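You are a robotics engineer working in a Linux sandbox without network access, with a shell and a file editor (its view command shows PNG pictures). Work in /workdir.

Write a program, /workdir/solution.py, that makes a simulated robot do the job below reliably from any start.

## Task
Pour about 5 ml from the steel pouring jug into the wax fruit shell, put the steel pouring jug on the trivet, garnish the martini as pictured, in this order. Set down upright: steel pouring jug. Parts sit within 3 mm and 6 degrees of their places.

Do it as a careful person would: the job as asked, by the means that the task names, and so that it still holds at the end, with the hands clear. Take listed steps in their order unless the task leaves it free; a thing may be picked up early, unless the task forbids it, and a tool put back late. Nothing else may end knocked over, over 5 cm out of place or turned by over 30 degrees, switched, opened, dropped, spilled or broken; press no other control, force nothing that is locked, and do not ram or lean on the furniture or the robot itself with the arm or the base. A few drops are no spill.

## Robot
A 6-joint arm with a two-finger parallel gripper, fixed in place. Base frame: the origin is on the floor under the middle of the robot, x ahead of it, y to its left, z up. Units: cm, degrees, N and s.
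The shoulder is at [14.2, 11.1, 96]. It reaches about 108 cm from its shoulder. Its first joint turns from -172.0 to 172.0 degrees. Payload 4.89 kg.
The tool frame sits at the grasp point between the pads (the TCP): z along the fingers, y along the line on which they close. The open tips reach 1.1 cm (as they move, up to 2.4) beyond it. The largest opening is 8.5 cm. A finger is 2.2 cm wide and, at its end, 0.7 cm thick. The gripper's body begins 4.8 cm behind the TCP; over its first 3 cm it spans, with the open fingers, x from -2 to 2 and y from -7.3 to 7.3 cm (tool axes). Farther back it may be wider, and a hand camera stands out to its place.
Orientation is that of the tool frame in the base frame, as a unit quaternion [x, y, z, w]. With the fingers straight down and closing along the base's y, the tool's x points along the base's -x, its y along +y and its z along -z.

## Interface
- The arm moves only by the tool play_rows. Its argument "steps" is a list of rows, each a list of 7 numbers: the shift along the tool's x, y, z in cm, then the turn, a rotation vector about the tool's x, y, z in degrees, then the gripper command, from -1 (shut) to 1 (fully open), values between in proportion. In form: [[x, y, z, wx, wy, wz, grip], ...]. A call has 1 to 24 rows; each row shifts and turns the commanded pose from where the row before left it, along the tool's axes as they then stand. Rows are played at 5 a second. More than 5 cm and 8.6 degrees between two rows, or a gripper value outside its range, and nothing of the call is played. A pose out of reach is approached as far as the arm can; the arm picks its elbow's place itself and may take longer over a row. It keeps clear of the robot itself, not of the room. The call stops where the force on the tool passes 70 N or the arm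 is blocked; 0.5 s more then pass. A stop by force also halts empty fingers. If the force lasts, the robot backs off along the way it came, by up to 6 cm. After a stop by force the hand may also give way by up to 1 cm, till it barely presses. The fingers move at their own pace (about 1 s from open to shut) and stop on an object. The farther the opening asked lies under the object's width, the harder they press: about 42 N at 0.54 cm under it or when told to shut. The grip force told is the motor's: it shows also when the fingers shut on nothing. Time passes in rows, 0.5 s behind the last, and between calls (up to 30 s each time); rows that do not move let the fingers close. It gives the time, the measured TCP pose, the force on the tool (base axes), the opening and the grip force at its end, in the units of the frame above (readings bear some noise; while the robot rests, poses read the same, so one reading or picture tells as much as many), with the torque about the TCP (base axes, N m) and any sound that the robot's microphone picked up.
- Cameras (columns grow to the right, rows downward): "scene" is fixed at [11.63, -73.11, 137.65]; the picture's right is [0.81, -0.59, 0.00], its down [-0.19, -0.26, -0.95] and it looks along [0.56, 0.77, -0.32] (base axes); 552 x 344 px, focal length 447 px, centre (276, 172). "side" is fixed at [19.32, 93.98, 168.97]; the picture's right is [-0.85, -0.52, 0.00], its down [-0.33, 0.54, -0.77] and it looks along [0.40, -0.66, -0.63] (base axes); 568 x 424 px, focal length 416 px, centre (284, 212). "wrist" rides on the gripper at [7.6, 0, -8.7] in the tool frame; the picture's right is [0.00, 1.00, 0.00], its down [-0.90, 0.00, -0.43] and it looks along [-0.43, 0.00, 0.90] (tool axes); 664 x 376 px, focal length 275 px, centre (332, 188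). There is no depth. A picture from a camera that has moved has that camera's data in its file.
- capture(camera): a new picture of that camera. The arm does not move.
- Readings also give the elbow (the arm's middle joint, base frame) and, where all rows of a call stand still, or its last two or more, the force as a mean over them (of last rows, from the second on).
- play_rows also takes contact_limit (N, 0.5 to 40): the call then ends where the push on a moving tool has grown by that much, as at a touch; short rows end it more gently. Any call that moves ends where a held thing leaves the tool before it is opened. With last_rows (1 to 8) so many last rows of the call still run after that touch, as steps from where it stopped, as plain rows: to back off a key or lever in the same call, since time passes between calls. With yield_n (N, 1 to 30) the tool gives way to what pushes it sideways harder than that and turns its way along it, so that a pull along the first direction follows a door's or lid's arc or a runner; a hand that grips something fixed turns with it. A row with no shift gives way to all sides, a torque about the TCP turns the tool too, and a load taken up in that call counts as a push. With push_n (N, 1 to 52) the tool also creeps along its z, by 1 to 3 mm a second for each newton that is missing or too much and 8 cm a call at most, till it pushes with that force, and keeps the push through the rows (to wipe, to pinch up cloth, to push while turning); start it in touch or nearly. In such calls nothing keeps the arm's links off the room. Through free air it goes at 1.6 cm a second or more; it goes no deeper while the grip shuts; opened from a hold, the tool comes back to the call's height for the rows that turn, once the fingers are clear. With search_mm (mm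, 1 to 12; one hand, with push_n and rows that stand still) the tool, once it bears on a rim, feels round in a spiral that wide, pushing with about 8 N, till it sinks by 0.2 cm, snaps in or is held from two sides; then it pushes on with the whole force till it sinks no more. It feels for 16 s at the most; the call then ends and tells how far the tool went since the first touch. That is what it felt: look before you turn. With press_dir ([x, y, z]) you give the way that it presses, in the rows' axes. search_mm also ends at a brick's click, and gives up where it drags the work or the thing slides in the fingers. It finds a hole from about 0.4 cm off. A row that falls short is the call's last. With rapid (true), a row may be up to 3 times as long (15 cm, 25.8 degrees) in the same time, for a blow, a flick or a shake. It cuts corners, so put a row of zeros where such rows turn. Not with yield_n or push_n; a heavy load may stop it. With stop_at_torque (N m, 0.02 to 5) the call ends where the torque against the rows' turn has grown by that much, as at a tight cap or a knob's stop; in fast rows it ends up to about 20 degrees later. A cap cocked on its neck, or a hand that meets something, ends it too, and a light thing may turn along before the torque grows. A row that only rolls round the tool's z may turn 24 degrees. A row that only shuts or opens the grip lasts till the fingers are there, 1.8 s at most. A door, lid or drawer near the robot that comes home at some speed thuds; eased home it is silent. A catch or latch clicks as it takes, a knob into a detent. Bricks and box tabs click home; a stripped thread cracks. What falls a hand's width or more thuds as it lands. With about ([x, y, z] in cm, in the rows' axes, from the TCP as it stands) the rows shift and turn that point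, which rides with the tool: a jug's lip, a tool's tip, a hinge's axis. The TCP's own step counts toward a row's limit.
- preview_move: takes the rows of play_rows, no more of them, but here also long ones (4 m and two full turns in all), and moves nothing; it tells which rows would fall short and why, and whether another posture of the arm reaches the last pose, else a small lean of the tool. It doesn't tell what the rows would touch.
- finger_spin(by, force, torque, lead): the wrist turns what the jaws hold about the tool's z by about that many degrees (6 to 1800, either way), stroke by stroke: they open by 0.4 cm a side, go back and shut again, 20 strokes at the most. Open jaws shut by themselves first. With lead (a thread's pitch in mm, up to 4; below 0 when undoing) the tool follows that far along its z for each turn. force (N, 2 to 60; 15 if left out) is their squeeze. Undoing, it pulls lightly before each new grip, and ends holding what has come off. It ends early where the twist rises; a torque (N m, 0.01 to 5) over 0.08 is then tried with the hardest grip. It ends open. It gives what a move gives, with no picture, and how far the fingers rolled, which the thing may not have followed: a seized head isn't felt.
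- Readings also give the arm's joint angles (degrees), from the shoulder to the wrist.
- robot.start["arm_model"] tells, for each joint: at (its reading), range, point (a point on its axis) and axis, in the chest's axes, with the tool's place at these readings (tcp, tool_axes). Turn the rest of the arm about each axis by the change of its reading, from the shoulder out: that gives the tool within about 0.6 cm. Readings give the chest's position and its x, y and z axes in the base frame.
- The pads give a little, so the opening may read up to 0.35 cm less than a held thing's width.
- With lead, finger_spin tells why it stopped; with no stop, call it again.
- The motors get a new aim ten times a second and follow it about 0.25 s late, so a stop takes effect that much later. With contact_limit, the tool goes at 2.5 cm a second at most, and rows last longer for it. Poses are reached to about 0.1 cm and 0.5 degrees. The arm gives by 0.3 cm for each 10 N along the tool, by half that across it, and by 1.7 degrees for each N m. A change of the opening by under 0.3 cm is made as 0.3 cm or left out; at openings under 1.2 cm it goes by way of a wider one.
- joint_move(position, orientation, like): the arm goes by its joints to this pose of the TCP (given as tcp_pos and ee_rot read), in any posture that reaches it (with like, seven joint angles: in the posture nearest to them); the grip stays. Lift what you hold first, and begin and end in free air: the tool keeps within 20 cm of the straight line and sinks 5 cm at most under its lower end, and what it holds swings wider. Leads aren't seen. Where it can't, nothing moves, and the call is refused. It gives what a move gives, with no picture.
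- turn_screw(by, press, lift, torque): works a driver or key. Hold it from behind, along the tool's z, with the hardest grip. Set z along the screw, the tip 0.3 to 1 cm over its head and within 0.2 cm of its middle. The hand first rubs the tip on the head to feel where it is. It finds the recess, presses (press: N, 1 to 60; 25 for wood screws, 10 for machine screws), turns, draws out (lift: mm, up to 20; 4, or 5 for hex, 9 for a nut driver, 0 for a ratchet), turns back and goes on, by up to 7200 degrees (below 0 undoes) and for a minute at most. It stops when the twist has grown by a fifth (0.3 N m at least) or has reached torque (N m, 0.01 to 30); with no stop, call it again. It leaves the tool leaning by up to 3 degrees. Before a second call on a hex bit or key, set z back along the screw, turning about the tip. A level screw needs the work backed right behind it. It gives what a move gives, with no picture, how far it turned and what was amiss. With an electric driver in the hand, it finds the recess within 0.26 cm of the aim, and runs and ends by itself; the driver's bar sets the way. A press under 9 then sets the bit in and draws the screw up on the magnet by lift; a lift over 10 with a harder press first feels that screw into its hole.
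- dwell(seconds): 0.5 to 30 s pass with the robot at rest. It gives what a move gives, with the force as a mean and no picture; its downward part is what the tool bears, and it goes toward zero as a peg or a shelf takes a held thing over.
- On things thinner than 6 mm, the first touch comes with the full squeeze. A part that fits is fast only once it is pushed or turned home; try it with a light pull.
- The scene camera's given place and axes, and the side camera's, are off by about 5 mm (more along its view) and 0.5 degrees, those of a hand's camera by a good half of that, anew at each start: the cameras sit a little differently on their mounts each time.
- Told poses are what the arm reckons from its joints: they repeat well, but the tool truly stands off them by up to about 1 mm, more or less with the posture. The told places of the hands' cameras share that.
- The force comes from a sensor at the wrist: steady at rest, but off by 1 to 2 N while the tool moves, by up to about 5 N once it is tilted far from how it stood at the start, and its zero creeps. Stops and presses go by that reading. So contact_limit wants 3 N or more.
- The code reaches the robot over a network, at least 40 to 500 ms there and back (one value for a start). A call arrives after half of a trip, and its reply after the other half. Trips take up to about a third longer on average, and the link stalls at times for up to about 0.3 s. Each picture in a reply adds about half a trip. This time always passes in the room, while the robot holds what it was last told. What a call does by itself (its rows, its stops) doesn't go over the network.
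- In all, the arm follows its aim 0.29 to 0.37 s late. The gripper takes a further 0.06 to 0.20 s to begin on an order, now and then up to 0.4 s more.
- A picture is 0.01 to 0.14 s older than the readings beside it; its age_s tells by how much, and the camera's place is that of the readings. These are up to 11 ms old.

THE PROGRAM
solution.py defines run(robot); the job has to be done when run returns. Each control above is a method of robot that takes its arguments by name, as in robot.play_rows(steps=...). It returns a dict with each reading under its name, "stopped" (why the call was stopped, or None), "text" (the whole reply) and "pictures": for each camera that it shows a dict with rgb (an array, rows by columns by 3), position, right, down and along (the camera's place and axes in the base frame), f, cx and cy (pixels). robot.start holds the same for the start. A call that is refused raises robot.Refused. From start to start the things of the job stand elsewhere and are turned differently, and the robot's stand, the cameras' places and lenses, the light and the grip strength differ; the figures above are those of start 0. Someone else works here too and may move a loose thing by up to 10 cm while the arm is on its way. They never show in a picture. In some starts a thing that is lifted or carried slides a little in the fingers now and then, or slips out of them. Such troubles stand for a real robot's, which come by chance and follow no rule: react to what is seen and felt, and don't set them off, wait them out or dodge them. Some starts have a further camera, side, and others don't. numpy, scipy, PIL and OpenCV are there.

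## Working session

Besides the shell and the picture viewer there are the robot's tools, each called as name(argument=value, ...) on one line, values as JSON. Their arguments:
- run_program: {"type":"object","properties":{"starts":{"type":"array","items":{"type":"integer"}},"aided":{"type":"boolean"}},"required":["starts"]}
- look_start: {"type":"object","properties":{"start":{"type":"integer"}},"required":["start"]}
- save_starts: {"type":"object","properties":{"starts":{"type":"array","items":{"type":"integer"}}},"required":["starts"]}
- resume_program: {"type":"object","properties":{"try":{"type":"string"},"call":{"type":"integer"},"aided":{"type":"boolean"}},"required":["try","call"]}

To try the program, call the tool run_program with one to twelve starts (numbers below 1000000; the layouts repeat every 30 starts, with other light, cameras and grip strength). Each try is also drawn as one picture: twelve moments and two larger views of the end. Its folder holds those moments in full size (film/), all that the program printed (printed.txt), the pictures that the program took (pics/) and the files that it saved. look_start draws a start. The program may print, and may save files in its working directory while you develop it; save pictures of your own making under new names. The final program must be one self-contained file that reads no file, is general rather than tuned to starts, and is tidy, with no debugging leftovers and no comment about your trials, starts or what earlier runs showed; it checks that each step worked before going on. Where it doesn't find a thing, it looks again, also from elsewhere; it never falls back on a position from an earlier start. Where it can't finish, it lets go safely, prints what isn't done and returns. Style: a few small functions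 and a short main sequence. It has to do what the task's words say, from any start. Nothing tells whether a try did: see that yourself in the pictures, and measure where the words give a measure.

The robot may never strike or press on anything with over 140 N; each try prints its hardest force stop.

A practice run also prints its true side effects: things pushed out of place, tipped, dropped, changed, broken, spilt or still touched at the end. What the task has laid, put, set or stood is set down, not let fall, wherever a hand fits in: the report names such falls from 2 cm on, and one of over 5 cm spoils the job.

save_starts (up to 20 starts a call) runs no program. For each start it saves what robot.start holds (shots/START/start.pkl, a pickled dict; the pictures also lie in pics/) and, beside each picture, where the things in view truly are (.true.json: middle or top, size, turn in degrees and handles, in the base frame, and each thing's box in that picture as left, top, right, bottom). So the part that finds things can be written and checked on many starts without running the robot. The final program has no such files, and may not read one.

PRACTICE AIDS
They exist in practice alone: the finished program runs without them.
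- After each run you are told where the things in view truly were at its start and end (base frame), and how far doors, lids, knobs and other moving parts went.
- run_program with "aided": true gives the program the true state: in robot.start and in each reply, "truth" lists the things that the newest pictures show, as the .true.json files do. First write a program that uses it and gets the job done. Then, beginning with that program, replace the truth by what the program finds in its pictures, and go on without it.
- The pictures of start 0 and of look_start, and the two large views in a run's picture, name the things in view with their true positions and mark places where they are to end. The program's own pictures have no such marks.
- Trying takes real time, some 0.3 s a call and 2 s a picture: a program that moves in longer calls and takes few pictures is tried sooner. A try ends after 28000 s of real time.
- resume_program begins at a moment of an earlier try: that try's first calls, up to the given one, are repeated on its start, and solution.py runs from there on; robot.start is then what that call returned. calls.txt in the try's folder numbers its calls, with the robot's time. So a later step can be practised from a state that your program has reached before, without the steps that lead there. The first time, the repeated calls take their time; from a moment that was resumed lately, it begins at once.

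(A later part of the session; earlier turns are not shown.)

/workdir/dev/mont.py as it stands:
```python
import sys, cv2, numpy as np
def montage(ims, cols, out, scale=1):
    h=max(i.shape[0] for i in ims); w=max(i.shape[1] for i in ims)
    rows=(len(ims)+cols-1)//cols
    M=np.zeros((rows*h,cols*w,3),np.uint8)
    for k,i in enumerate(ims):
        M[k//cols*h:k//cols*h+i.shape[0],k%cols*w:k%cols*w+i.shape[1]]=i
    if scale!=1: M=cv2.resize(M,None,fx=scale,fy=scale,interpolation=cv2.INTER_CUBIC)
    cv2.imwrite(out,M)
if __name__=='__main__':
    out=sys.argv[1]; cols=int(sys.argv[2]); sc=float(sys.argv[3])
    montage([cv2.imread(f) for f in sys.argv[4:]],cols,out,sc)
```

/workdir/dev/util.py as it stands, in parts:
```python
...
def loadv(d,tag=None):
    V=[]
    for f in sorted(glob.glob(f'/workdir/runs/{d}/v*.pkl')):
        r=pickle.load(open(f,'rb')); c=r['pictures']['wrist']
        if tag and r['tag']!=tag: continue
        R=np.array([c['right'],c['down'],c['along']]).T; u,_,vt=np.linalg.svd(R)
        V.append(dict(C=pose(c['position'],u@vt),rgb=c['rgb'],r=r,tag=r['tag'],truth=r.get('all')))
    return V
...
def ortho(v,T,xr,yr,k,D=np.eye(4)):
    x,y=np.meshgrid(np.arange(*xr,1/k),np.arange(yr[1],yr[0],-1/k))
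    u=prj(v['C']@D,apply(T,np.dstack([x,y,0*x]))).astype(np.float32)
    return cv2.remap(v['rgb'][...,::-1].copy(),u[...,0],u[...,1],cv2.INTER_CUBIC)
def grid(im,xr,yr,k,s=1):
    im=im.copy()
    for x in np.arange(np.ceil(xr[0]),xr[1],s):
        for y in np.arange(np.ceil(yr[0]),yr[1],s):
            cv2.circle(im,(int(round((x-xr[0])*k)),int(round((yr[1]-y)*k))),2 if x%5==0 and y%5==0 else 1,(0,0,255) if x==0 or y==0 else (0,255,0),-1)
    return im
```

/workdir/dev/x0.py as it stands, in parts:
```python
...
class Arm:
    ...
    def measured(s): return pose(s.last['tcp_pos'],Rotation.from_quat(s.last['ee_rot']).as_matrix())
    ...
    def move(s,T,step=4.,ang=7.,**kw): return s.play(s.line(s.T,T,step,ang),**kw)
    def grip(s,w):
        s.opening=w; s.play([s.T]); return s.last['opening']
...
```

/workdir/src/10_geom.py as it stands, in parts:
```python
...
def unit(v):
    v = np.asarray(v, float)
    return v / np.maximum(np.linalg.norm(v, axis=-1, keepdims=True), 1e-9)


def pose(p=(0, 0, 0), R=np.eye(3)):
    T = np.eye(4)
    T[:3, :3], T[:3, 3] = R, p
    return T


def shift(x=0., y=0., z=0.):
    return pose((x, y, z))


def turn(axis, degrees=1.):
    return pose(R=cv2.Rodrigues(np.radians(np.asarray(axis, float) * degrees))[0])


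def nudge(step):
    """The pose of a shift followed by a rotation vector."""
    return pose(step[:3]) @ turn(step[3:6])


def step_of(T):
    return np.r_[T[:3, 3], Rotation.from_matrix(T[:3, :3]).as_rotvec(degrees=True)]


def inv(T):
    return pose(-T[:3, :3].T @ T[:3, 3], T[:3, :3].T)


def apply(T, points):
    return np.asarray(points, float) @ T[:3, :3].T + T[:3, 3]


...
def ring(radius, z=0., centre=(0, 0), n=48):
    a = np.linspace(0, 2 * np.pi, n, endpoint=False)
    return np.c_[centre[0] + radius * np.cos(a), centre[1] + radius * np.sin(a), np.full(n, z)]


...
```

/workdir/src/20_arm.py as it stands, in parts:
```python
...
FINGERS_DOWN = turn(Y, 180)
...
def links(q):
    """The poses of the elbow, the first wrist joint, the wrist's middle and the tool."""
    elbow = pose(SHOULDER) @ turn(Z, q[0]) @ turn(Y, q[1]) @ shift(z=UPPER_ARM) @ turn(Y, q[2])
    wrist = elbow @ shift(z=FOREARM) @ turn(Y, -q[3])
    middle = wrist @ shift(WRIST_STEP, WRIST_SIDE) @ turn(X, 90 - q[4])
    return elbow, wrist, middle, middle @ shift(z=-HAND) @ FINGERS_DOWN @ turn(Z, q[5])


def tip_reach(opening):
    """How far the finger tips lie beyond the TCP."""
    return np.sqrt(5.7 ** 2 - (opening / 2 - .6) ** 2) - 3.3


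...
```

View /workdir/dev/m.png

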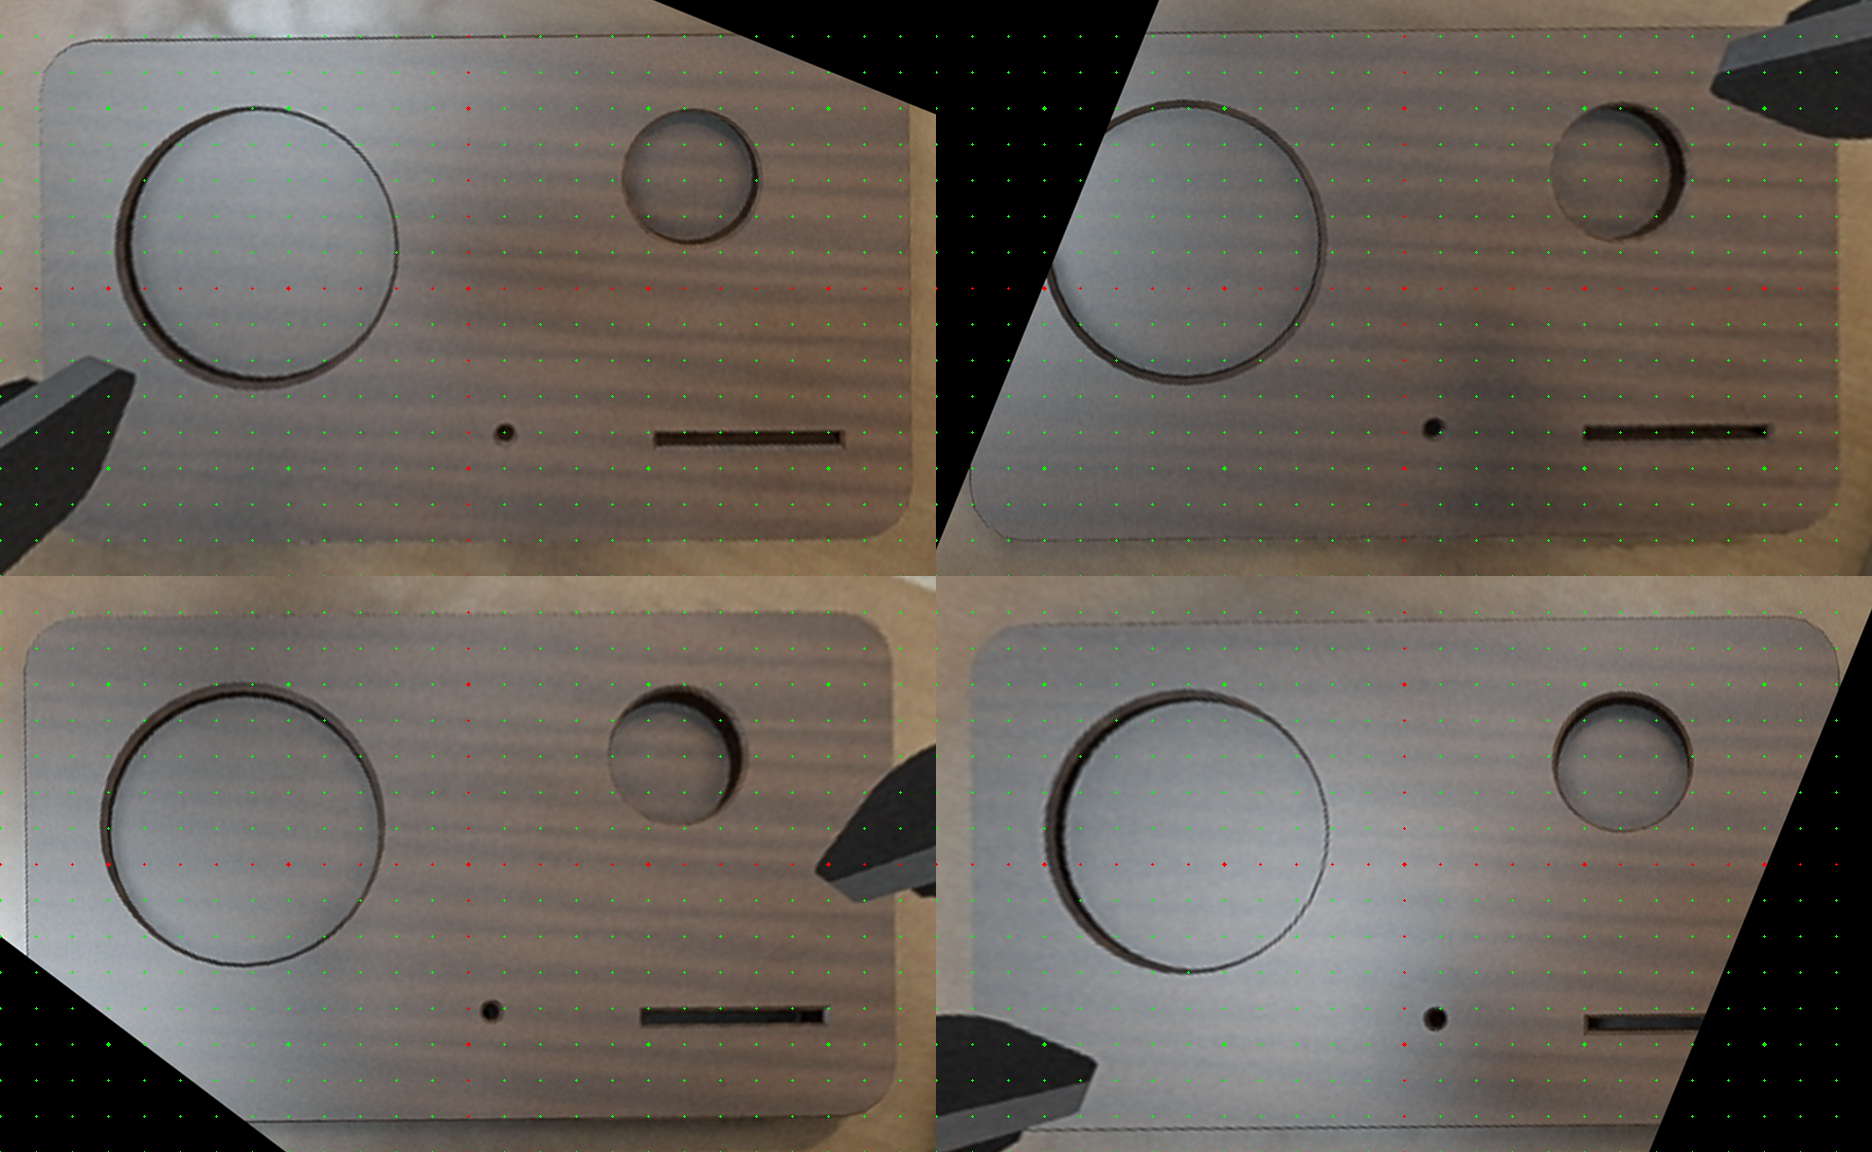

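```bash
cd /workdir; python3 - <<'E'
exec(open('dev/util.py').read())
CAM=pose((7.62,0,-8.643),np.array([[0,1,0],[-.9028,0,-.4301],[-.4301,0,.9028]]).T)
np.set_printoptions(precision=2)
for d in ['007_start24']:
    for v in loadv(d)[:22]:
        l=v['r']['last']; M=pose(l['tcp_pos'],Rotation.from_quat(l['ee_rot']).as_matrix()); Tc=v['C']@inv(CAM); cmd=v['r']['cmd']
        q=np.array(l['joint angles'])[[0,1,3,4,5,6]]; F=links(q)[3]
        print('cam-tcp',Tc[:3,3]-M[:3,3],'tcp-cmd',M[:3,3]-cmd[:3,3],'fk-tcp',F[:3,3]-M[:3,3],'rot cam-tcp',step_of(inv(M)@Tc)[3:],'tcp-cmd',step_of(inv(cmd)@M)[3:],q.round())
E
```

```text
cam-tcp [ 0.09  0.03 -0.02] tcp-cmd [-0.06 -0.07  0.02] fk-tcp [ 0.02 -0.04  0.01] rot cam-tcp [-0.03  0.03  0.04] tcp-cmd [0. 0. 0.] [-45.  -8.  81.  74.  90. -45.]
cam-tcp [ 0.06  0.   -0.01] tcp-cmd [0.   0.02 0.02] fk-tcp [ 0.03 -0.04  0.  ] rot cam-tcp [-0.04  0.07  0.05] tcp-cmd [0. 0. 0.] [  2. -11.  84.  73.  90.   2.]
cam-tcp [ 0.08  0.02 -0.02] tcp-cmd [0.   0.01 0.06] fk-tcp [-0.02 -0.02 -0.07] rot cam-tcp [-0.03  0.06  0.06] tcp-cmd [0. 0. 0.] [38. 12. 61. 73. 90. 38.]
cam-tcp [ 0.08  0.05 -0.03] tcp-cmd [-0.04 -0.03 -0.03] fk-tcp [-0.03 -0.01 -0.06] rot cam-tcp [-0.04  0.06  0.04] tcp-cmd [0. 0. 0.] [  3.  -4. 114. 110.  90.   3.]
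cam-tcp [0.07 0.02 0.01] tcp-cmd [-0.01  0.03 -0.01] fk-tcp [-0.02  0.01 -0.  ] rot cam-tcp [ 0.01 -0.07  0.02] tcp-cmd [-0.16  0.    0.08] [  4.  -5. 115. 110.  90. -86.]
cam-tcp [ 0.1   0.05 -0.02] tcp-cmd [-0.    0.01 -0.04] fk-tcp [ 0.01 -0.03  0.02] rot cam-tcp [ 0.03 -0.08  0.12] tcp-cmd [-0.01 -0.11 -0.05] [   3.   -7.  116.  109.   90. -162.]
cam-tcp [0.05 0.04 0.02] tcp-cmd [ 0.03 -0.09  0.01] fk-tcp [0.   0.   0.03] rot cam-tcp [-0.02 -0.07 -0.05] tcp-cmd [ 0.24 -0.08  0.32] [  1.  -6. 116. 109.  90.  92.]
cam-tcp [0.03 0.06 0.  ] tcp-cmd [ 0.05 -0.14 -0.01] fk-tcp [-0.06  0.03 -0.01] rot cam-tcp [ 0.09  0.04 -0.04] tcp-cmd [-0.13 -0.18  0.22] [ 18.  -8. 126. 131. 112.  61.]
cam-tcp [ 0.06  0.01 -0.03] tcp-cmd [ 0.06 -0.15 -0.  ] fk-tcp [-0.01  0.   -0.01] rot cam-tcp [-0.09  0.07  0.01] tcp-cmd [-0.04 -0.22  0.08] [ 10.   7.  99.  93.  98. -34.]
cam-tcp [0.11 0.02 0.  ] tcp-cmd [-0.07 -0.12 -0.05] fk-tcp [ 0.02 -0.01  0.  ] rot cam-tcp [ 0.02  0.07 -0.03] tcp-cmd [-0.11  0.04 -0.02] [-32.  20.  64.  66. 100. -30.]
cam-tcp [ 0.05  0.02 -0.02] tcp-cmd [-0.08 -0.1  -0.07] fk-tcp [-0.01 -0.02  0.01] rot cam-tcp [-0.08 -0.08  0.07] tcp-cmd [-0.1  -0.07 -0.06] [-96. -40. 144.  92.  26.  77.]
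cam-tcp [ 0.08 -0.03 -0.02] tcp-cmd [-0.07 -0.12 -0.02] fk-tcp [-0.01 -0.02 -0.01] rot cam-tcp [-0.09 -0.12  0.11] tcp-cmd [0.06 0.16 0.15] [ -56.   22.   64.   52.   69. -153.]
cam-tcp [ 0.1   0.04 -0.01] tcp-cmd [-0.04 -0.15 -0.03] fk-tcp [-0.    0.04  0.02] rot cam-tcp [ 0.02 -0.02 -0.05] tcp-cmd [ 0.14 -0.01 -0.05] [-14.  11.  85.  83. 128. 110.]
cam-tcp [0.09 0.05 0.  ] tcp-cmd [-0.02 -0.01  0.03] fk-tcp [ 0.01 -0.06  0.05] rot cam-tcp [ 0.02 -0.01  0.02] tcp-cmd [-0.06  0.03  0.34] [-17.  13. 104. 103. 105. -45.]
cam-tcp [0.06 0.04 0.01] tcp-cmd [ 0.09 -0.02  0.04] fk-tcp [-0.01 -0.04  0.  ] rot cam-tcp [ 0.09 -0.07  0.01] tcp-cmd [-0.03  0.07 -0.01] [-19.  10. 106. 103. 105. 133.]
cam-tcp [ 0.02  0.04 -0.03] tcp-cmd [ 0.12  0.03 -0.03] fk-tcp [-0.03 -0.   -0.02] rot cam-tcp [ 0.08 -0.05  0.02] tcp-cmd [0.07 0.03 0.2 ] [-20.  -2. 128. 142. 103.  39.]
cam-tcp [ 0.07  0.03 -0.01] tcp-cmd [ 0.26 -0.09  0.02] fk-tcp [ 0.01 -0.02  0.07] rot cam-tcp [0.02 0.12 0.11] tcp-cmd [-0.04  0.04  0.23] [26. 39. 37. 58. 81. 25.]
cam-tcp [0.09 0.06 0.02] tcp-cmd [ 0.36 -0.05  0.01] fk-tcp [ 0.01  0.06 -0.  ] rot cam-tcp [-0.04 -0.06  0.04] tcp-cmd [ 0.04 -0.04  0.23] [  27.   36.   41.   59.   81. -154.]
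cam-tcp [ 0.07  0.01 -0.03] tcp-cmd [ 0.32 -0.08  0.04] fk-tcp [ 0.    0.03 -0.06] rot cam-tcp [-0.    0.01  0.1 ] tcp-cmd [0.08 0.19 0.13] [ 20.   3. 106. 142.  66. -33.]
cam-tcp [ 0.03  0.03 -0.01] tcp-cmd [ 0.39 -0.08  0.03] fk-tcp [ 0.   -0.02  0.03] rot cam-tcp [-0.01  0.03  0.04] tcp-cmd [-0.03 -0.1   0.07] [ 10.  14. 109. 134.  46. 105.]
cam-tcp [0.07 0.02 0.01] tcp-cmd [ 0.36 -0.03  0.06] fk-tcp [ 0.02 -0.    0.05] rot cam-tcp [-0.11 -0.06 -0.  ] tcp-cmd [0.09 0.   0.15] [  38.    6.  108.  122.  108. -114.]
cam-tcp [ 0.1   0.01 -0.01] tcp-cmd [ 0.28 -0.04  0.11] fk-tcp [-0.   -0.02 -0.02] rot cam-tcp [0.07 0.06 0.02] tcp-cmd [0.16 0.05 0.1 ] [ 36.   6. 107. 121. 108.  64.]
```

```bash
cd /workdir; python3 - <<'E'
exec(open('dev/util.py').read())
ims=[]
for d in ['007_start24','007_start19']:
    for v in loadv(d,'steel pouring jug'):
        t=v['truth']['steel pouring jug']
        T=pose([*t['centre'][:2],90])@turn(Z,t['yaw'])
        e=apply(inv(T),v['C'][:3,3]); print(e)
        if e[2]>30 and abs(e[1])<8 : im=grid(ortho(v,T@shift(z=15.5),(-10,9),(-9,9),25),(-10,9),(-9,9),25)
        else: im=grid(ortho(v,T@turn(X,90),(-10,9),(-1,17),25),(-10,9),(-1,17),25)
        ims.append(im)
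montage(ims,4,'dev/m.png')
E
```

```text
[ 1.589  0.13  35.3  ]
[-17.504  -2.823  27.29 ]
[  3.073 -19.53   24.86 ]
[ 7.128 18.219 24.85 ]
[-1.322  0.525 35.41 ]
[17.11   4.968 27.37 ]
[  5.599 -14.     43.04 ]
[-3.786 19.454 41.93 ]
```

View /workdir/dev/m.png

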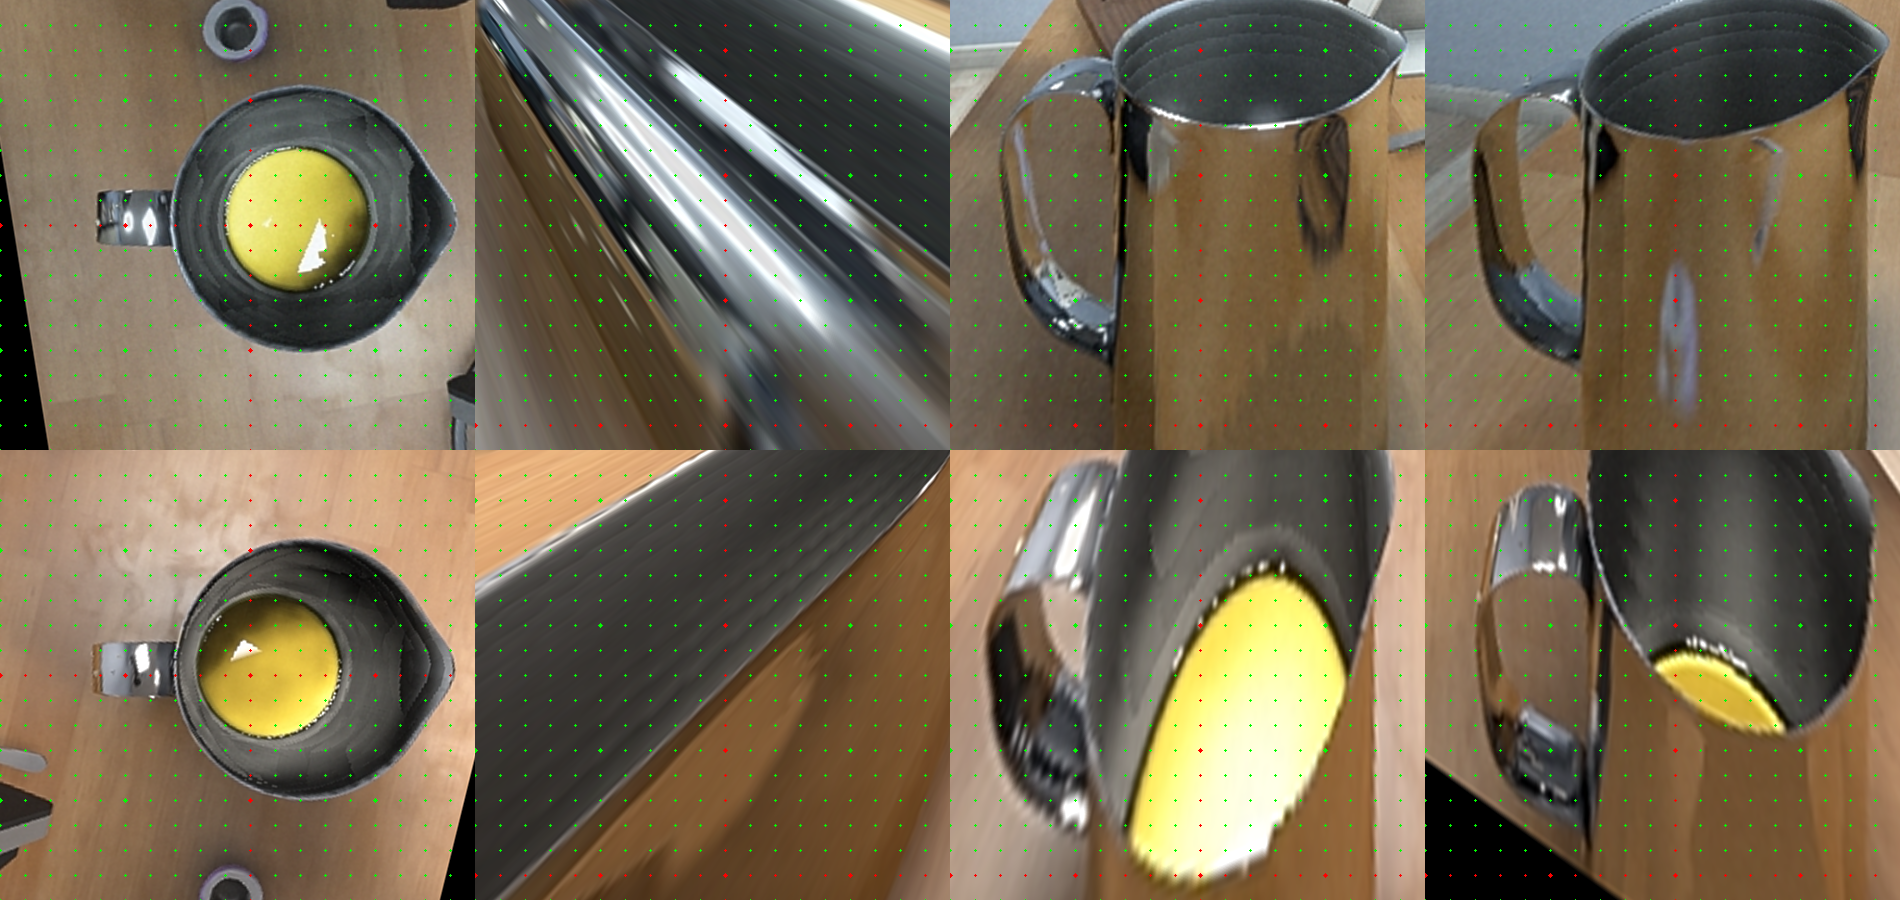

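```bash
cd /workdir; cat > dev/e1.py <<'E'
def run(robot):
    a=Arm(robot); t0=time.time()
    def mv(T,step=4.,**kw):
        a.T=a.measured(); a.move(T,step,**kw); return (a.measured()[:3,3]-T[:3,3])
    rng=np.random.default_rng(0)
    def f(e): return '(%3d %3d %3d)'%tuple((e*100).round())
    for k in range(12):
        T=pose([rng.uniform(45,62),rng.uniform(5,25),rng.uniform(98,110)])@turn(Z,rng.uniform(-80,80))@FINGERS_DOWN
        mv(shift(z=8)@T)
        if k%3==0:
            print('A',*[f(mv(T)) for i in range(7)])
        elif k%3==1:
            print('B',*[f(mv(shift(z=z)@T)) for z in (2,1.6,1.2,.9,.6,.3,0)])
        else:
            print('C',*[f(mv(shift(z=z)@T,.2,contact_limit=5)) for z in (2,1.6,1.2,.9,.6,.3,0)])
    print(time.time()-t0,a.last['time_s'])
    for ax in (X,Y,Z):
        T=a.measured(); a.T=T; o=[]
        for i in range(14):
            a.move(shift(*(ax*.02))@a.T); o.append((a.measured()[:3,3]-T[:3,3])@ax)
        print(np.array(o))
    T=a.measured(); a.T=T; o=[]
    for i in range(20):
        a.move(a.T@turn(Y,.05)); o.append(step_of(inv(T)@a.measured())[4])
    print(np.array(o))
    print(time.time()-t0,a.last['time_s'])
    for w in (6,4,3,2,1,.5,0,1,2,3): print(w,a.grip(w),a.last['gripper_force'],a.last['time_s'],end='; ')
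    t0=time.time(); robot.capture(camera='wrist'); print(time.time()-t0)
    t0=time.time(); robot.dwell(seconds=20); print(time.time()-t0)
E
cat src/10_geom.py src/20_arm.py dev/x0.py dev/e1.py > solution.py
```

```text
(no output)
```

run_program(starts=[28], aided=true)

```text
start 28: the program ran to its end; ended at 228 s after 174 calls; force stops 0; side effects: none; picture: runs/008_start28/film.png
truly, at the start (base frame, cm): steel pouring jug middle [62.8, -11.7, 97.8], turned 12.0 degrees; wax fruit shell middle [61.7, 2.6, 91.1], turned -73.0 degrees; trivet top [81.5, -34.5, 91.8], turned -90.0 degrees; serving board middle [58.0, 22.5, 90.9], turned -89.0 degrees; martini candle middle [63.6, 52.2, 99.9], turned 132.0 degrees; shot glass candle middle [63.2, 40.5, 95.6], turned -138.0 degrees; wax cream swirl middle [48.5, 38.3, 92.4], turned -167.0 degrees; name sign middle [51.6, 42.4, 92.4], turned -86.0 degrees; wax jasmine blossom middle [47.1, 61.8, 91.0], turned -144.0 degrees; wax lime slice middle [52.0, 58.0, 92.4], turned -86.0 degrees; striped wax straw middle [68.7, 41.6, 94.2], turned -86.0 degrees
truly, at the end (base frame, cm): steel pouring jug middle [62.8, -11.7, 97.8], turned 12.0 degrees; wax fruit shell middle [61.7, 2.6, 91.1], turned -73.0 degrees; trivet top [81.5, -34.5, 91.8], turned -90.0 degrees; serving board middle [58.0, 22.5, 90.9], turned -89.0 degrees; martini candle middle [63.6, 52.2, 99.9], turned 132.0 degrees; shot glass candle middle [63.2, 40.5, 95.6], turned -138.0 degrees; wax cream swirl middle [48.5, 38.3, 92.4], turned -167.0 degrees; name sign middle [51.6, 42.4, 92.4], turned -86.0 degrees; wax jasmine blossom middle [47.1, 61.8, 91.0], turned -144.0 degrees; wax lime slice middle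 [52.0, 58.0, 92.4], turned -86.0 degrees; striped wax straw middle [68.7, 41.6, 94.2], turned -86.0 degrees; garnish board middle [59.6, 49.5, 90.7], turned -86.0 degrees; martini leaflet middle [88.5, 30.0, 103.3], turned -90.0 degrees; waxy teaspoon middle [82.1, -2.5, 90.7], turned -1.0 degrees
A ( -4  -6  -5) (  2   3   9) ( -6  -5  -1) (  1   3  -1) ( 11  -5  -2) (-11   3  -1) (  5   5   3)
B (  2   2  -2) (  3   1   8) ( -6  -8  -4) (  3   3   3) ( -3  -3   0) (  4   4  -1) ( -4  -7  -4)
C (  0   5   6) ( -1   3  -7) ( -4  -1   2) ( -4  -2   2) (  8   4   0) ( -3  -6   2) (  7   5   0)
A (  7   0   6) (-10   4  -3) (  9   0  -6) (  1  -7   6) ( -7  -1   7) (  0   7  -7) (  9  -2  -5)
B ( -1   0   3) ( -2  -1  -5) (  4   8   4) ( -2  -3   2) ( -1  -3   1) ( -3  -1  -3) (  8   4   1)
C (  3 -14   2) (  4   4  -2) ( -7  -4   3) (  1   5  -4) (  2   3   5) ( -4  -2  -7) ( -5  -4   2)
A (  8   6  -2) ( -1  -5   1) ( -1  -3   0) ( -3  10   0) (  3  -6   3) ( -6   6   3) (  3  -4  -8)
B (  8   4   3) (  1  -4  -4) (  0   7  -2) (  5  -2   3) (  0   4  -4) ( -8  -6  10) (  8  -5  -4)
C ( -4   9   0) (  7  -3  -1) ( -7  -3   5) (  0   4  -6) ( -4  -5   1) (  4   3   2) ( -2  -2   0)
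A (  0  -4  -7) ( -6   1   6) (  4  -5  -4) (  0  10   3) (  1  -5   6) (  2  -4  -1) ( -8   3  -4)
B (  4   2   6) (  4   2  -1) ( -5  -3  -4) (  4   4   7) ( -4  -6  -4) (  5   4   6) ( -4   0  -7)
C (  0   4 -26) (  3   2   7) ( -1   3  -6) (  2 -11   1) ( -2  -1   1) ( -3   3  -1) ( -1   1   0)
114.51165986061096 139.1
[0.08 0.07 0.12 0.12 0.12 0.21 0.2  0.2  0.2  0.2  0.35 0.34 0.34 0.34]
[0.   0.   0.   0.09 0.09 0.15 0.15 0.15 0.23 0.23 0.23 0.23 0.23 0.39]
[0.   0.   0.   0.09 0.09 0.09 0.09 0.09 0.2  0.2  0.2  0.2  0.2  0.31]
[0.49 0.49 0.49 0.49 0.49 0.49 0.49 0.49 0.49 0.49 0.49 1.17 1.17 1.17 1.17 1.17 1.17 1.17 1.17 1.17]
157.37094688415527 195.0
6 6.05 0.0 196.3; 4 4.03 0.1 197.6; 3 3.04 0.1 198.7; 2 2.03 0.0 200.0; 1 1.01 0.1 201.3; 0.5 0.45 0.0 202.4; 0 0.0 21.7 203.5; 1 1.01 0.0 204.6; 2 1.99 0.0 205.9; 3 3.01 0.0 207.2; 0.8997189998626709
11.522351264953613
```

```bash
cd /workdir; cat runs/008*/printed.txt
```

```text
A ( -4  -6  -5) (  2   3   9) ( -6  -5  -1) (  1   3  -1) ( 11  -5  -2) (-11   3  -1) (  5   5   3)
B (  2   2  -2) (  3   1   8) ( -6  -8  -4) (  3   3   3) ( -3  -3   0) (  4   4  -1) ( -4  -7  -4)
C (  0   5   6) ( -1   3  -7) ( -4  -1   2) ( -4  -2   2) (  8   4   0) ( -3  -6   2) (  7   5   0)
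A (  7   0   6) (-10   4  -3) (  9   0  -6) (  1  -7   6) ( -7  -1   7) (  0   7  -7) (  9  -2  -5)
B ( -1   0   3) ( -2  -1  -5) (  4   8   4) ( -2  -3   2) ( -1  -3   1) ( -3  -1  -3) (  8   4   1)
C (  3 -14   2) (  4   4  -2) ( -7  -4   3) (  1   5  -4) (  2   3   5) ( -4  -2  -7) ( -5  -4   2)
A (  8   6  -2) ( -1  -5   1) ( -1  -3   0) ( -3  10   0) (  3  -6   3) ( -6   6   3) (  3  -4  -8)
B (  8   4   3) (  1  -4  -4) (  0   7  -2) (  5  -2   3) (  0   4  -4) ( -8  -6  10) (  8  -5  -4)
C ( -4   9   0) (  7  -3  -1) ( -7  -3   5) (  0   4  -6) ( -4  -5   1) (  4   3   2) ( -2  -2   0)
A (  0  -4  -7) ( -6   1   6) (  4  -5  -4) (  0  10   3) (  1  -5   6) (  2  -4  -1) ( -8   3  -4)
B (  4   2   6) (  4   2  -1) ( -5  -3  -4) (  4   4   7) ( -4  -6  -4) (  5   4   6) ( -4   0  -7)
C (  0   4 -26) (  3   2   7) ( -1   3  -6) (  2 -11   1) ( -2  -1   1) ( -3   3  -1) ( -1   1   0)
114.51165986061096 139.1
[0.08 0.07 0.12 0.12 0.12 0.21 0.2  0.2  0.2  0.2  0.35 0.34 0.34 0.34]
[0.   0.   0.   0.09 0.09 0.15 0.15 0.15 0.23 0.23 0.23 0.23 0.23 0.39]
[0.   0.   0.   0.09 0.09 0.09 0.09 0.09 0.2  0.2  0.2  0.2  0.2  0.31]
[0.49 0.49 0.49 0.49 0.49 0.49 0.49 0.49 0.49 0.49 0.49 1.17 1.17 1.17 1.17 1.17 1.17 1.17 1.17 1.17]
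157.37094688415527 195.0
6 6.05 0.0 196.3; 4 4.03 0.1 197.6; 3 3.04 0.1 198.7; 2 2.03 0.0 200.0; 1 1.01 0.1 201.3; 0.5 0.45 0.0 202.4; 0 0.0 21.7 203.5; 1 1.01 0.0 204.6; 2 1.99 0.0 205.9; 3 3.01 0.0 207.2; 0.8997189998626709
11.522351264953613
```

```bash
cd /workdir; cat > src/25_vision.py <<'E'


# ---------------------------------------------------------------- pictures and outline fitting

MOUNT = pose((7.62, 0, -8.64), np.array([[0, 1, 0], [-.9028, 0, -.4301], [-.4301, 0, .9028]]).T)
SHADES = dict(dark=(-.33, -.33, -.33), light=(.33, .33, .33), pale=(-.6, .1, .9), pink=(.7, -1.2, .5), green=(-.9, 1.3, -.4),
              yellow=(.5, .5, -1), red=(.9, -.9, 0), brown=(.1, -.9, .3), steel=(-1., -.2, .7))


def sample(image, uv):
    """Interpolated picture values at pixel places of any shape."""
    flat = uv.reshape(-1, 2).astype(np.float32)
    padded = np.vstack([flat, np.zeros((-len(flat) % 512, 2), np.float32)]).reshape(-1, 512, 2)
    values = cv2.remap(image, padded, None, cv2.INTER_LINEAR, borderMode=cv2.BORDER_REPLICATE)
    return values.reshape(-1, *image.shape[2:])[:len(flat)].reshape(uv.shape[:-1] + image.shape[2:])


class View:
    """A wrist picture with the pose of the tool that took it."""

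    def __init__(self, picture, tcp, opening, mount):
        axes = np.array([picture["right"], picture["down"], picture["along"]]).T
        self.tool = pose(tcp, Rotation.from_matrix(axes @ MOUNT[:3, :3].T).as_matrix())
        self.f, self.centre = picture["f"], np.array([picture["cx"], picture["cy"]]) - .5
        self.log = np.log(picture["rgb"].astype(np.float32) + 12)
        self.opening, self.cache = opening, {}
        self.remount(mount)

    def remount(self, mount):
        self.camera = self.tool @ mount
        free = np.zeros(self.log.shape[:2], np.uint8)
        free[2:-2, 2:-2] = 1
        for piece in finger_pieces(self.opening):
            cv2.fillConvexPoly(free, cv2.convexHull(self.project(apply(self.tool, piece)).round().astype(np.int32)), 0)
        self.free = cv2.erode(free, np.ones((5, 5))).astype(np.float32)

    def project(self, points, camera=None):
        q = apply(inv(self.camera if camera is None else camera), points)
        return q[..., :2] / np.maximum(q[..., 2:], .5) * self.f + self.centre

    def shade(self, name, blur=.7):
        if (name, blur) not in self.cache:
            self.cache[name, blur] = cv2.GaussianBlur(self.log @ np.float32(SHADES[name]), None, blur)
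        return self.cache[name, blur]

    def slope(self, name, blur):
        shade = self.shade(name, blur)
        return np.dstack(np.gradient(shade)[::-1]) * self.free[..., None] * 2.5 * blur


def finger_pieces(opening):
    """Convex pieces that cover the fingers in a wrist picture."""
    tip, y = tip_reach(opening), opening / 2
    pad = block((-1.12, 1.12), (y, y + .75), (tip - 3.8, tip))
    back = np.vstack([block((-.8, .8), (y + .7, y + 1.3), (tip - 4, tip - .6)), block((-1, 1), (y, y + 2.4), (tip - 5, tip - 3.8))])
    link = np.vstack([block((-2, 2), (y + .2, y + 2.9), (tip - 5.5, tip - 3.7)), block((-2, 2), (y * .4, y * .5 + 5.2), (-7.4, -6))])
    return [piece * [1, side, 1] for piece in (pad, back, link) for side in (1, -1)]


def block(xs, ys, zs):
    return np.array(list(itertools.product(xs, ys, zs)), float)


def outline(view, T, pieces, spacing):
    """Points (in the thing's frame) and outward picture normals along the outline of a union of convex pieces."""
    hulls, points, normals, owners = [], [], [], []
    for k, piece in enumerate(pieces):
        uv = view.project(apply(T, piece)).astype(np.float32)
        order = cv2.convexHull(uv, returnPoints=False)[:, 0]
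        order = np.r_[order, order[0]]
        sides = np.diff(uv[order], axis=0)
        run = np.r_[0, np.cumsum(np.linalg.norm(sides, axis=1))]
        at = np.linspace(0, run[-1], int(np.clip(run[-1] / spacing, 8, 300)), endpoint=False) + 1e-3
        side_normals = unit(sides[:, ::-1] * [1, -1])
        hulls.append((side_normals, np.sum(side_normals * uv[order[:-1]], 1)))
        points.append(np.array([np.interp(at, run, c) for c in piece[order].T]).T)
        normals.append(side_normals[np.searchsorted(run, at).clip(1, len(sides)) - 1])
        owners.append(np.full(len(at), k))
    points, normals, owners = map(np.concatenate, (points, normals, owners))
    uv = view.project(apply(T, points))
    shown = sample(view.free, uv) > .9
    for k, (side_normals, offsets) in enumerate(hulls):
        shown &= (owners == k) | ((uv @ side_normals.T - offsets).max(1) > .3)
    return points[shown], normals[shown], uv[shown]


def edges(view, T, looks, spacing=2.5):
    """For each look (shade, pieces) of a thing: its shade and its visible outline."""
    found = [(shade, *outline(view, T, pieces, spacing)) for shade, pieces in looks]
    return [edge for edge in found if len(edge[1]) > 2]


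def edge_offsets(view, shade, normals, uv, reach):
    """How far along each normal the nearest strong edge lies, and how clear it is (0 to 1)."""
    steps = np.arange(-reach - 1, reach + 1.01, .5)
    places = uv[:, None] + steps[:, None] * normals[:, None]
    profile = ndimage.uniform_filter1d(sample(view.shade(shade.strip("±")), places), 3, axis=0, mode="nearest")
    drop = (profile[:, :-4] - profile[:, 4:]) * (sample(view.free, places[:, 2:-2]) > .9)
    drop, steps = abs(drop) if "±" in shade else drop, steps[2:-2]
    rows = np.arange(len(uv))
    best = (drop * np.exp(-.5 * (steps / reach) ** 2))[:, 1:-1].argmax(1) + 1
    left, peak, right = (drop[rows, best + k] for k in (-1, 0, 1))
    fine = .25 * (right - left) / np.maximum(2 * peak - left - right, 1e-6)
    return steps[best] + fine.clip(-.5, .5), np.clip(peak / .12 - .15, 0, 1) * (abs(fine) < .5)


def motion(project, size=6):
    """Pixel motion per unit of each of the six pose steps."""
    return np.stack([project(nudge(e * 1e-2)) - project(np.eye(4)) for e in np.eye(size)], -1) * 1e2


def refine(looks, T, views, slack, reaches=(5, 4, 3, 2, 2), mount=None):
    """Fit a thing's pose to the edges in the views; slack is how far it may move along and about its own axes.

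    Gives the pose, the share of its outline that lies on edges and, if a mount is given, the camera's true mount."""
    start = T
    prior = 1 / np.maximum(np.r_[slack, [.5] * 6 if mount is not None else [0] * 6], 1e-4) ** 2
    for reach in reaches:
        rows, offsets, clear = [], [], []
        for view in views:
            for shade, points, normals, uv in edges(view, T, looks):
                by_thing = motion(lambda D: view.project(apply(T @ D, points)))
                by_camera = 0 * by_thing if mount is None else motion(lambda D: view.project(apply(T, points), view.camera @ D))
                rows.append(np.einsum("nk,nkj->nj", normals, np.dstack([by_thing, by_camera])))
                for into, values in zip((offsets, clear), edge_offsets(view, shade, normals, uv, reach)):
                    into.append(values)
        if not rows:
            return start, 0., mount
        rows, offsets, clear = map(np.concatenate, (rows, offsets, clear))
        so_far = np.r_[step_of(inv(start) @ T), step_of(inv(MOUNT) @ (MOUNT if mount is None else mount))]
        step = np.zeros(12)
        for scale in reach * np.array([.6, .4, .3, .25, .25]):
            weights = clear / (1 + ((offsets - rows @ step) / scale) ** 2) ** 2
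            step = np.linalg.solve(rows.T * weights @ rows + np.diag(prior), rows.T @ (weights * offsets) - prior * so_far)
        T = T @ nudge(step[:6])
        if mount is not None:
            mount = mount @ nudge(step[6:])
            for view in views:
                view.remount(mount)
    return T, np.mean(clear * (abs(offsets - rows @ step) < 1)), mount
E
cat >> dev/util.py <<'E'
def views_of(d,tag=None,mount=None):
    out=[]
    for v in loadv(d,tag):
        r=v['r']; w=View(r['pictures']['wrist'],r['last']['tcp_pos'],r['last']['opening'],MOUNT if mount is None else mount); w.rgb=v['rgb']; w.truth=v['truth']; w.tag=v['tag']; out.append(w)
    return out
def vortho(v,T,xr,yr,k):
    x,y=np.meshgrid(np.arange(*xr,1/k),np.arange(yr[1],yr[0],-1/k))
    u=v.project(apply(T,np.dstack([x,y,0*x]))).astype(np.float32)
    return cv2.remap(v.rgb[...,::-1].copy(),u[...,0],u[...,1],cv2.INTER_CUBIC)
def overlay(v,T,looks,size=400,pad=1.25,dots=True):
    P=np.vstack([p for _,ps in looks for p in ps]); u=v.project(apply(T,P)); c=(u.max(0)+u.min(0))/2; k=size/max((u.max(0)-u.min(0)).max()*pad,40)
    M=np.array([[-k,0,size/2+k*c[0]],[0,-k,size/2+k*c[1]]])
    im=cv2.warpAffine(v.rgb[...,::-1].copy(),M,(size,size),flags=cv2.INTER_CUBIC)
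    im=(255*(im/255)**.8).astype(np.uint8)
    if dots:
      for sh,p,n,uv in edges(v,T,looks):
        o,cl=edge_offsets(v,sh,n,uv,2)
        for a,b,g in zip(uv,o,cl):
            cv2.circle(im,tuple((16*(M[:,:2]@a+M[:,2])).round().astype(int)),20,(0,255,0) if g>.4 and abs(b)<1 else (0,0,255),-1,cv2.LINE_AA,4)
    return im
def report(looks,T,V):
    for sh,ps in looks:
        A=[];b=[];w=[]
        for v in V:
            for s,p,n,uv in edges(v,T,[(sh,ps)]):
                o,cl=edge_offsets(v,s,n,uv,2.5); J=np.einsum('nk,nkj->nj',n,motion(lambda D:v.project(apply(T@D,p)),3))
                z=apply(inv(v.camera),apply(T,p))[:,2]
                A.append(np.c_[J,275/z]);b.append(o);w.append(cl)
        if not A: continue
        A,b,w=map(np.concatenate,(A,b,w)); x=np.zeros(4)
        for s in (2,1,.7,.5,.5):
            W=w/(1+((b-A@x)/s)**2)**2; x=np.linalg.solve(A.T*W@A+np.eye(4),A.T@(W*b))
        print('   ',sh,'at',ps[0].mean(0).round(2),'shift',x[:3],'grow %.3f'%x[3],'support %.2f'%np.mean(w*(abs(b-A@x)<1)),'rms %.2f'%np.sqrt(np.sum(W*(b-A@x)**2)/W.sum()))
def rounded(a,b,r,z,c=(0,0)):
    p=ring(r,z,n=24); return p+np.sign(p*[1,1,0]+[1e-6,1e-6,0])*[a-r,b-r,0]+[*c,0]
E
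cat > dev/m1.py <<'E'
exec(open('dev/util.py').read())
BOARD=[('±brown',[np.vstack([rounded(12,7,1.5,1.8)])]),('dark',[ring(3.9,1.8,(-6,1))]),('dark',[ring(1.93,1.8,(6,3))]),('dark',[ring(.28,1.8,(.9,-4.1))]),('dark',[block((4.95,10.25),(-4.43,-3.97),[1.8])])]
ims=[];mounts={}
for d in ['007_start24','007_start19']:
    V=views_of(d,'serving board'); t=V[0].truth['serving board']
    T=pose([*t['centre'][:2],90])@turn(Z,t['yaw'])
    t0=time.time(); T1,sc,m=refine(BOARD,T,V,[1,1,1,0,0,3],(8,6,4,3,2,2,2),MOUNT); print(step_of(inv(T)@T1),sc,step_of(inv(MOUNT)@m),time.time()-t0)
    report(BOARD,T1,V); mounts[d]=m
    ims+=[overlay(v,T1,BOARD,600,1.05) for v in V[:3]]
    for sub in (V[:4],V[2:],V[::2],V[1::2]):
        for v in sub: v.remount(MOUNT)
        T2,sc,m=refine(BOARD,T,sub,[1,1,1,0,0,3],(8,6,4,3,2,2,2),MOUNT); print(step_of(inv(T)@T2),sc,step_of(inv(MOUNT)@m))
pickle.dump(mounts,open('dev/mounts.pkl','wb'))
montage(ims,3,'dev/m.png')
E
python3 dev/m1.py
```

```text
[-0.007  0.113  0.076 -0.     0.    -0.032] 0.55814105 [-0.158  0.006  0.153 -0.296 -0.057 -0.137] 0.48711299896240234Traceback (most recent call last):
  File "/workdir/dev/m1.py", line 8, in <module>
    report(BOARD,T1,V); mounts[d]=m
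    ~~~~~~^^^^^^^^^^^^
  File "<string>", line 51, in report
  File "<string>", line 109, in motion
  File "<string>", line 35, in nudge
  File "<string>", line 30, in turn
cv2.error: OpenCV(4.12.0) /io/opencv/modules/calib3d/src/calibration_base.cpp:131: error: (-2:Unspecified error) in function 'void cv::Rodrigues(cv::InputArray, cv::OutputArray, cv::OutputArray)'
> Input matrix must be 1x3 or 3x1 for a rotation vector, or 3x3 for a rotation matrix:
>     '((srcSz == Size(3, 1) || srcSz == Size(1, 3)) && srccn == 1) || (srcSz == Size(1, 1) && srccn == 3) || (srcSz == Size(3, 3) && srccn == 1)'
> where
>     'srcSz' is [1 x 0]
```

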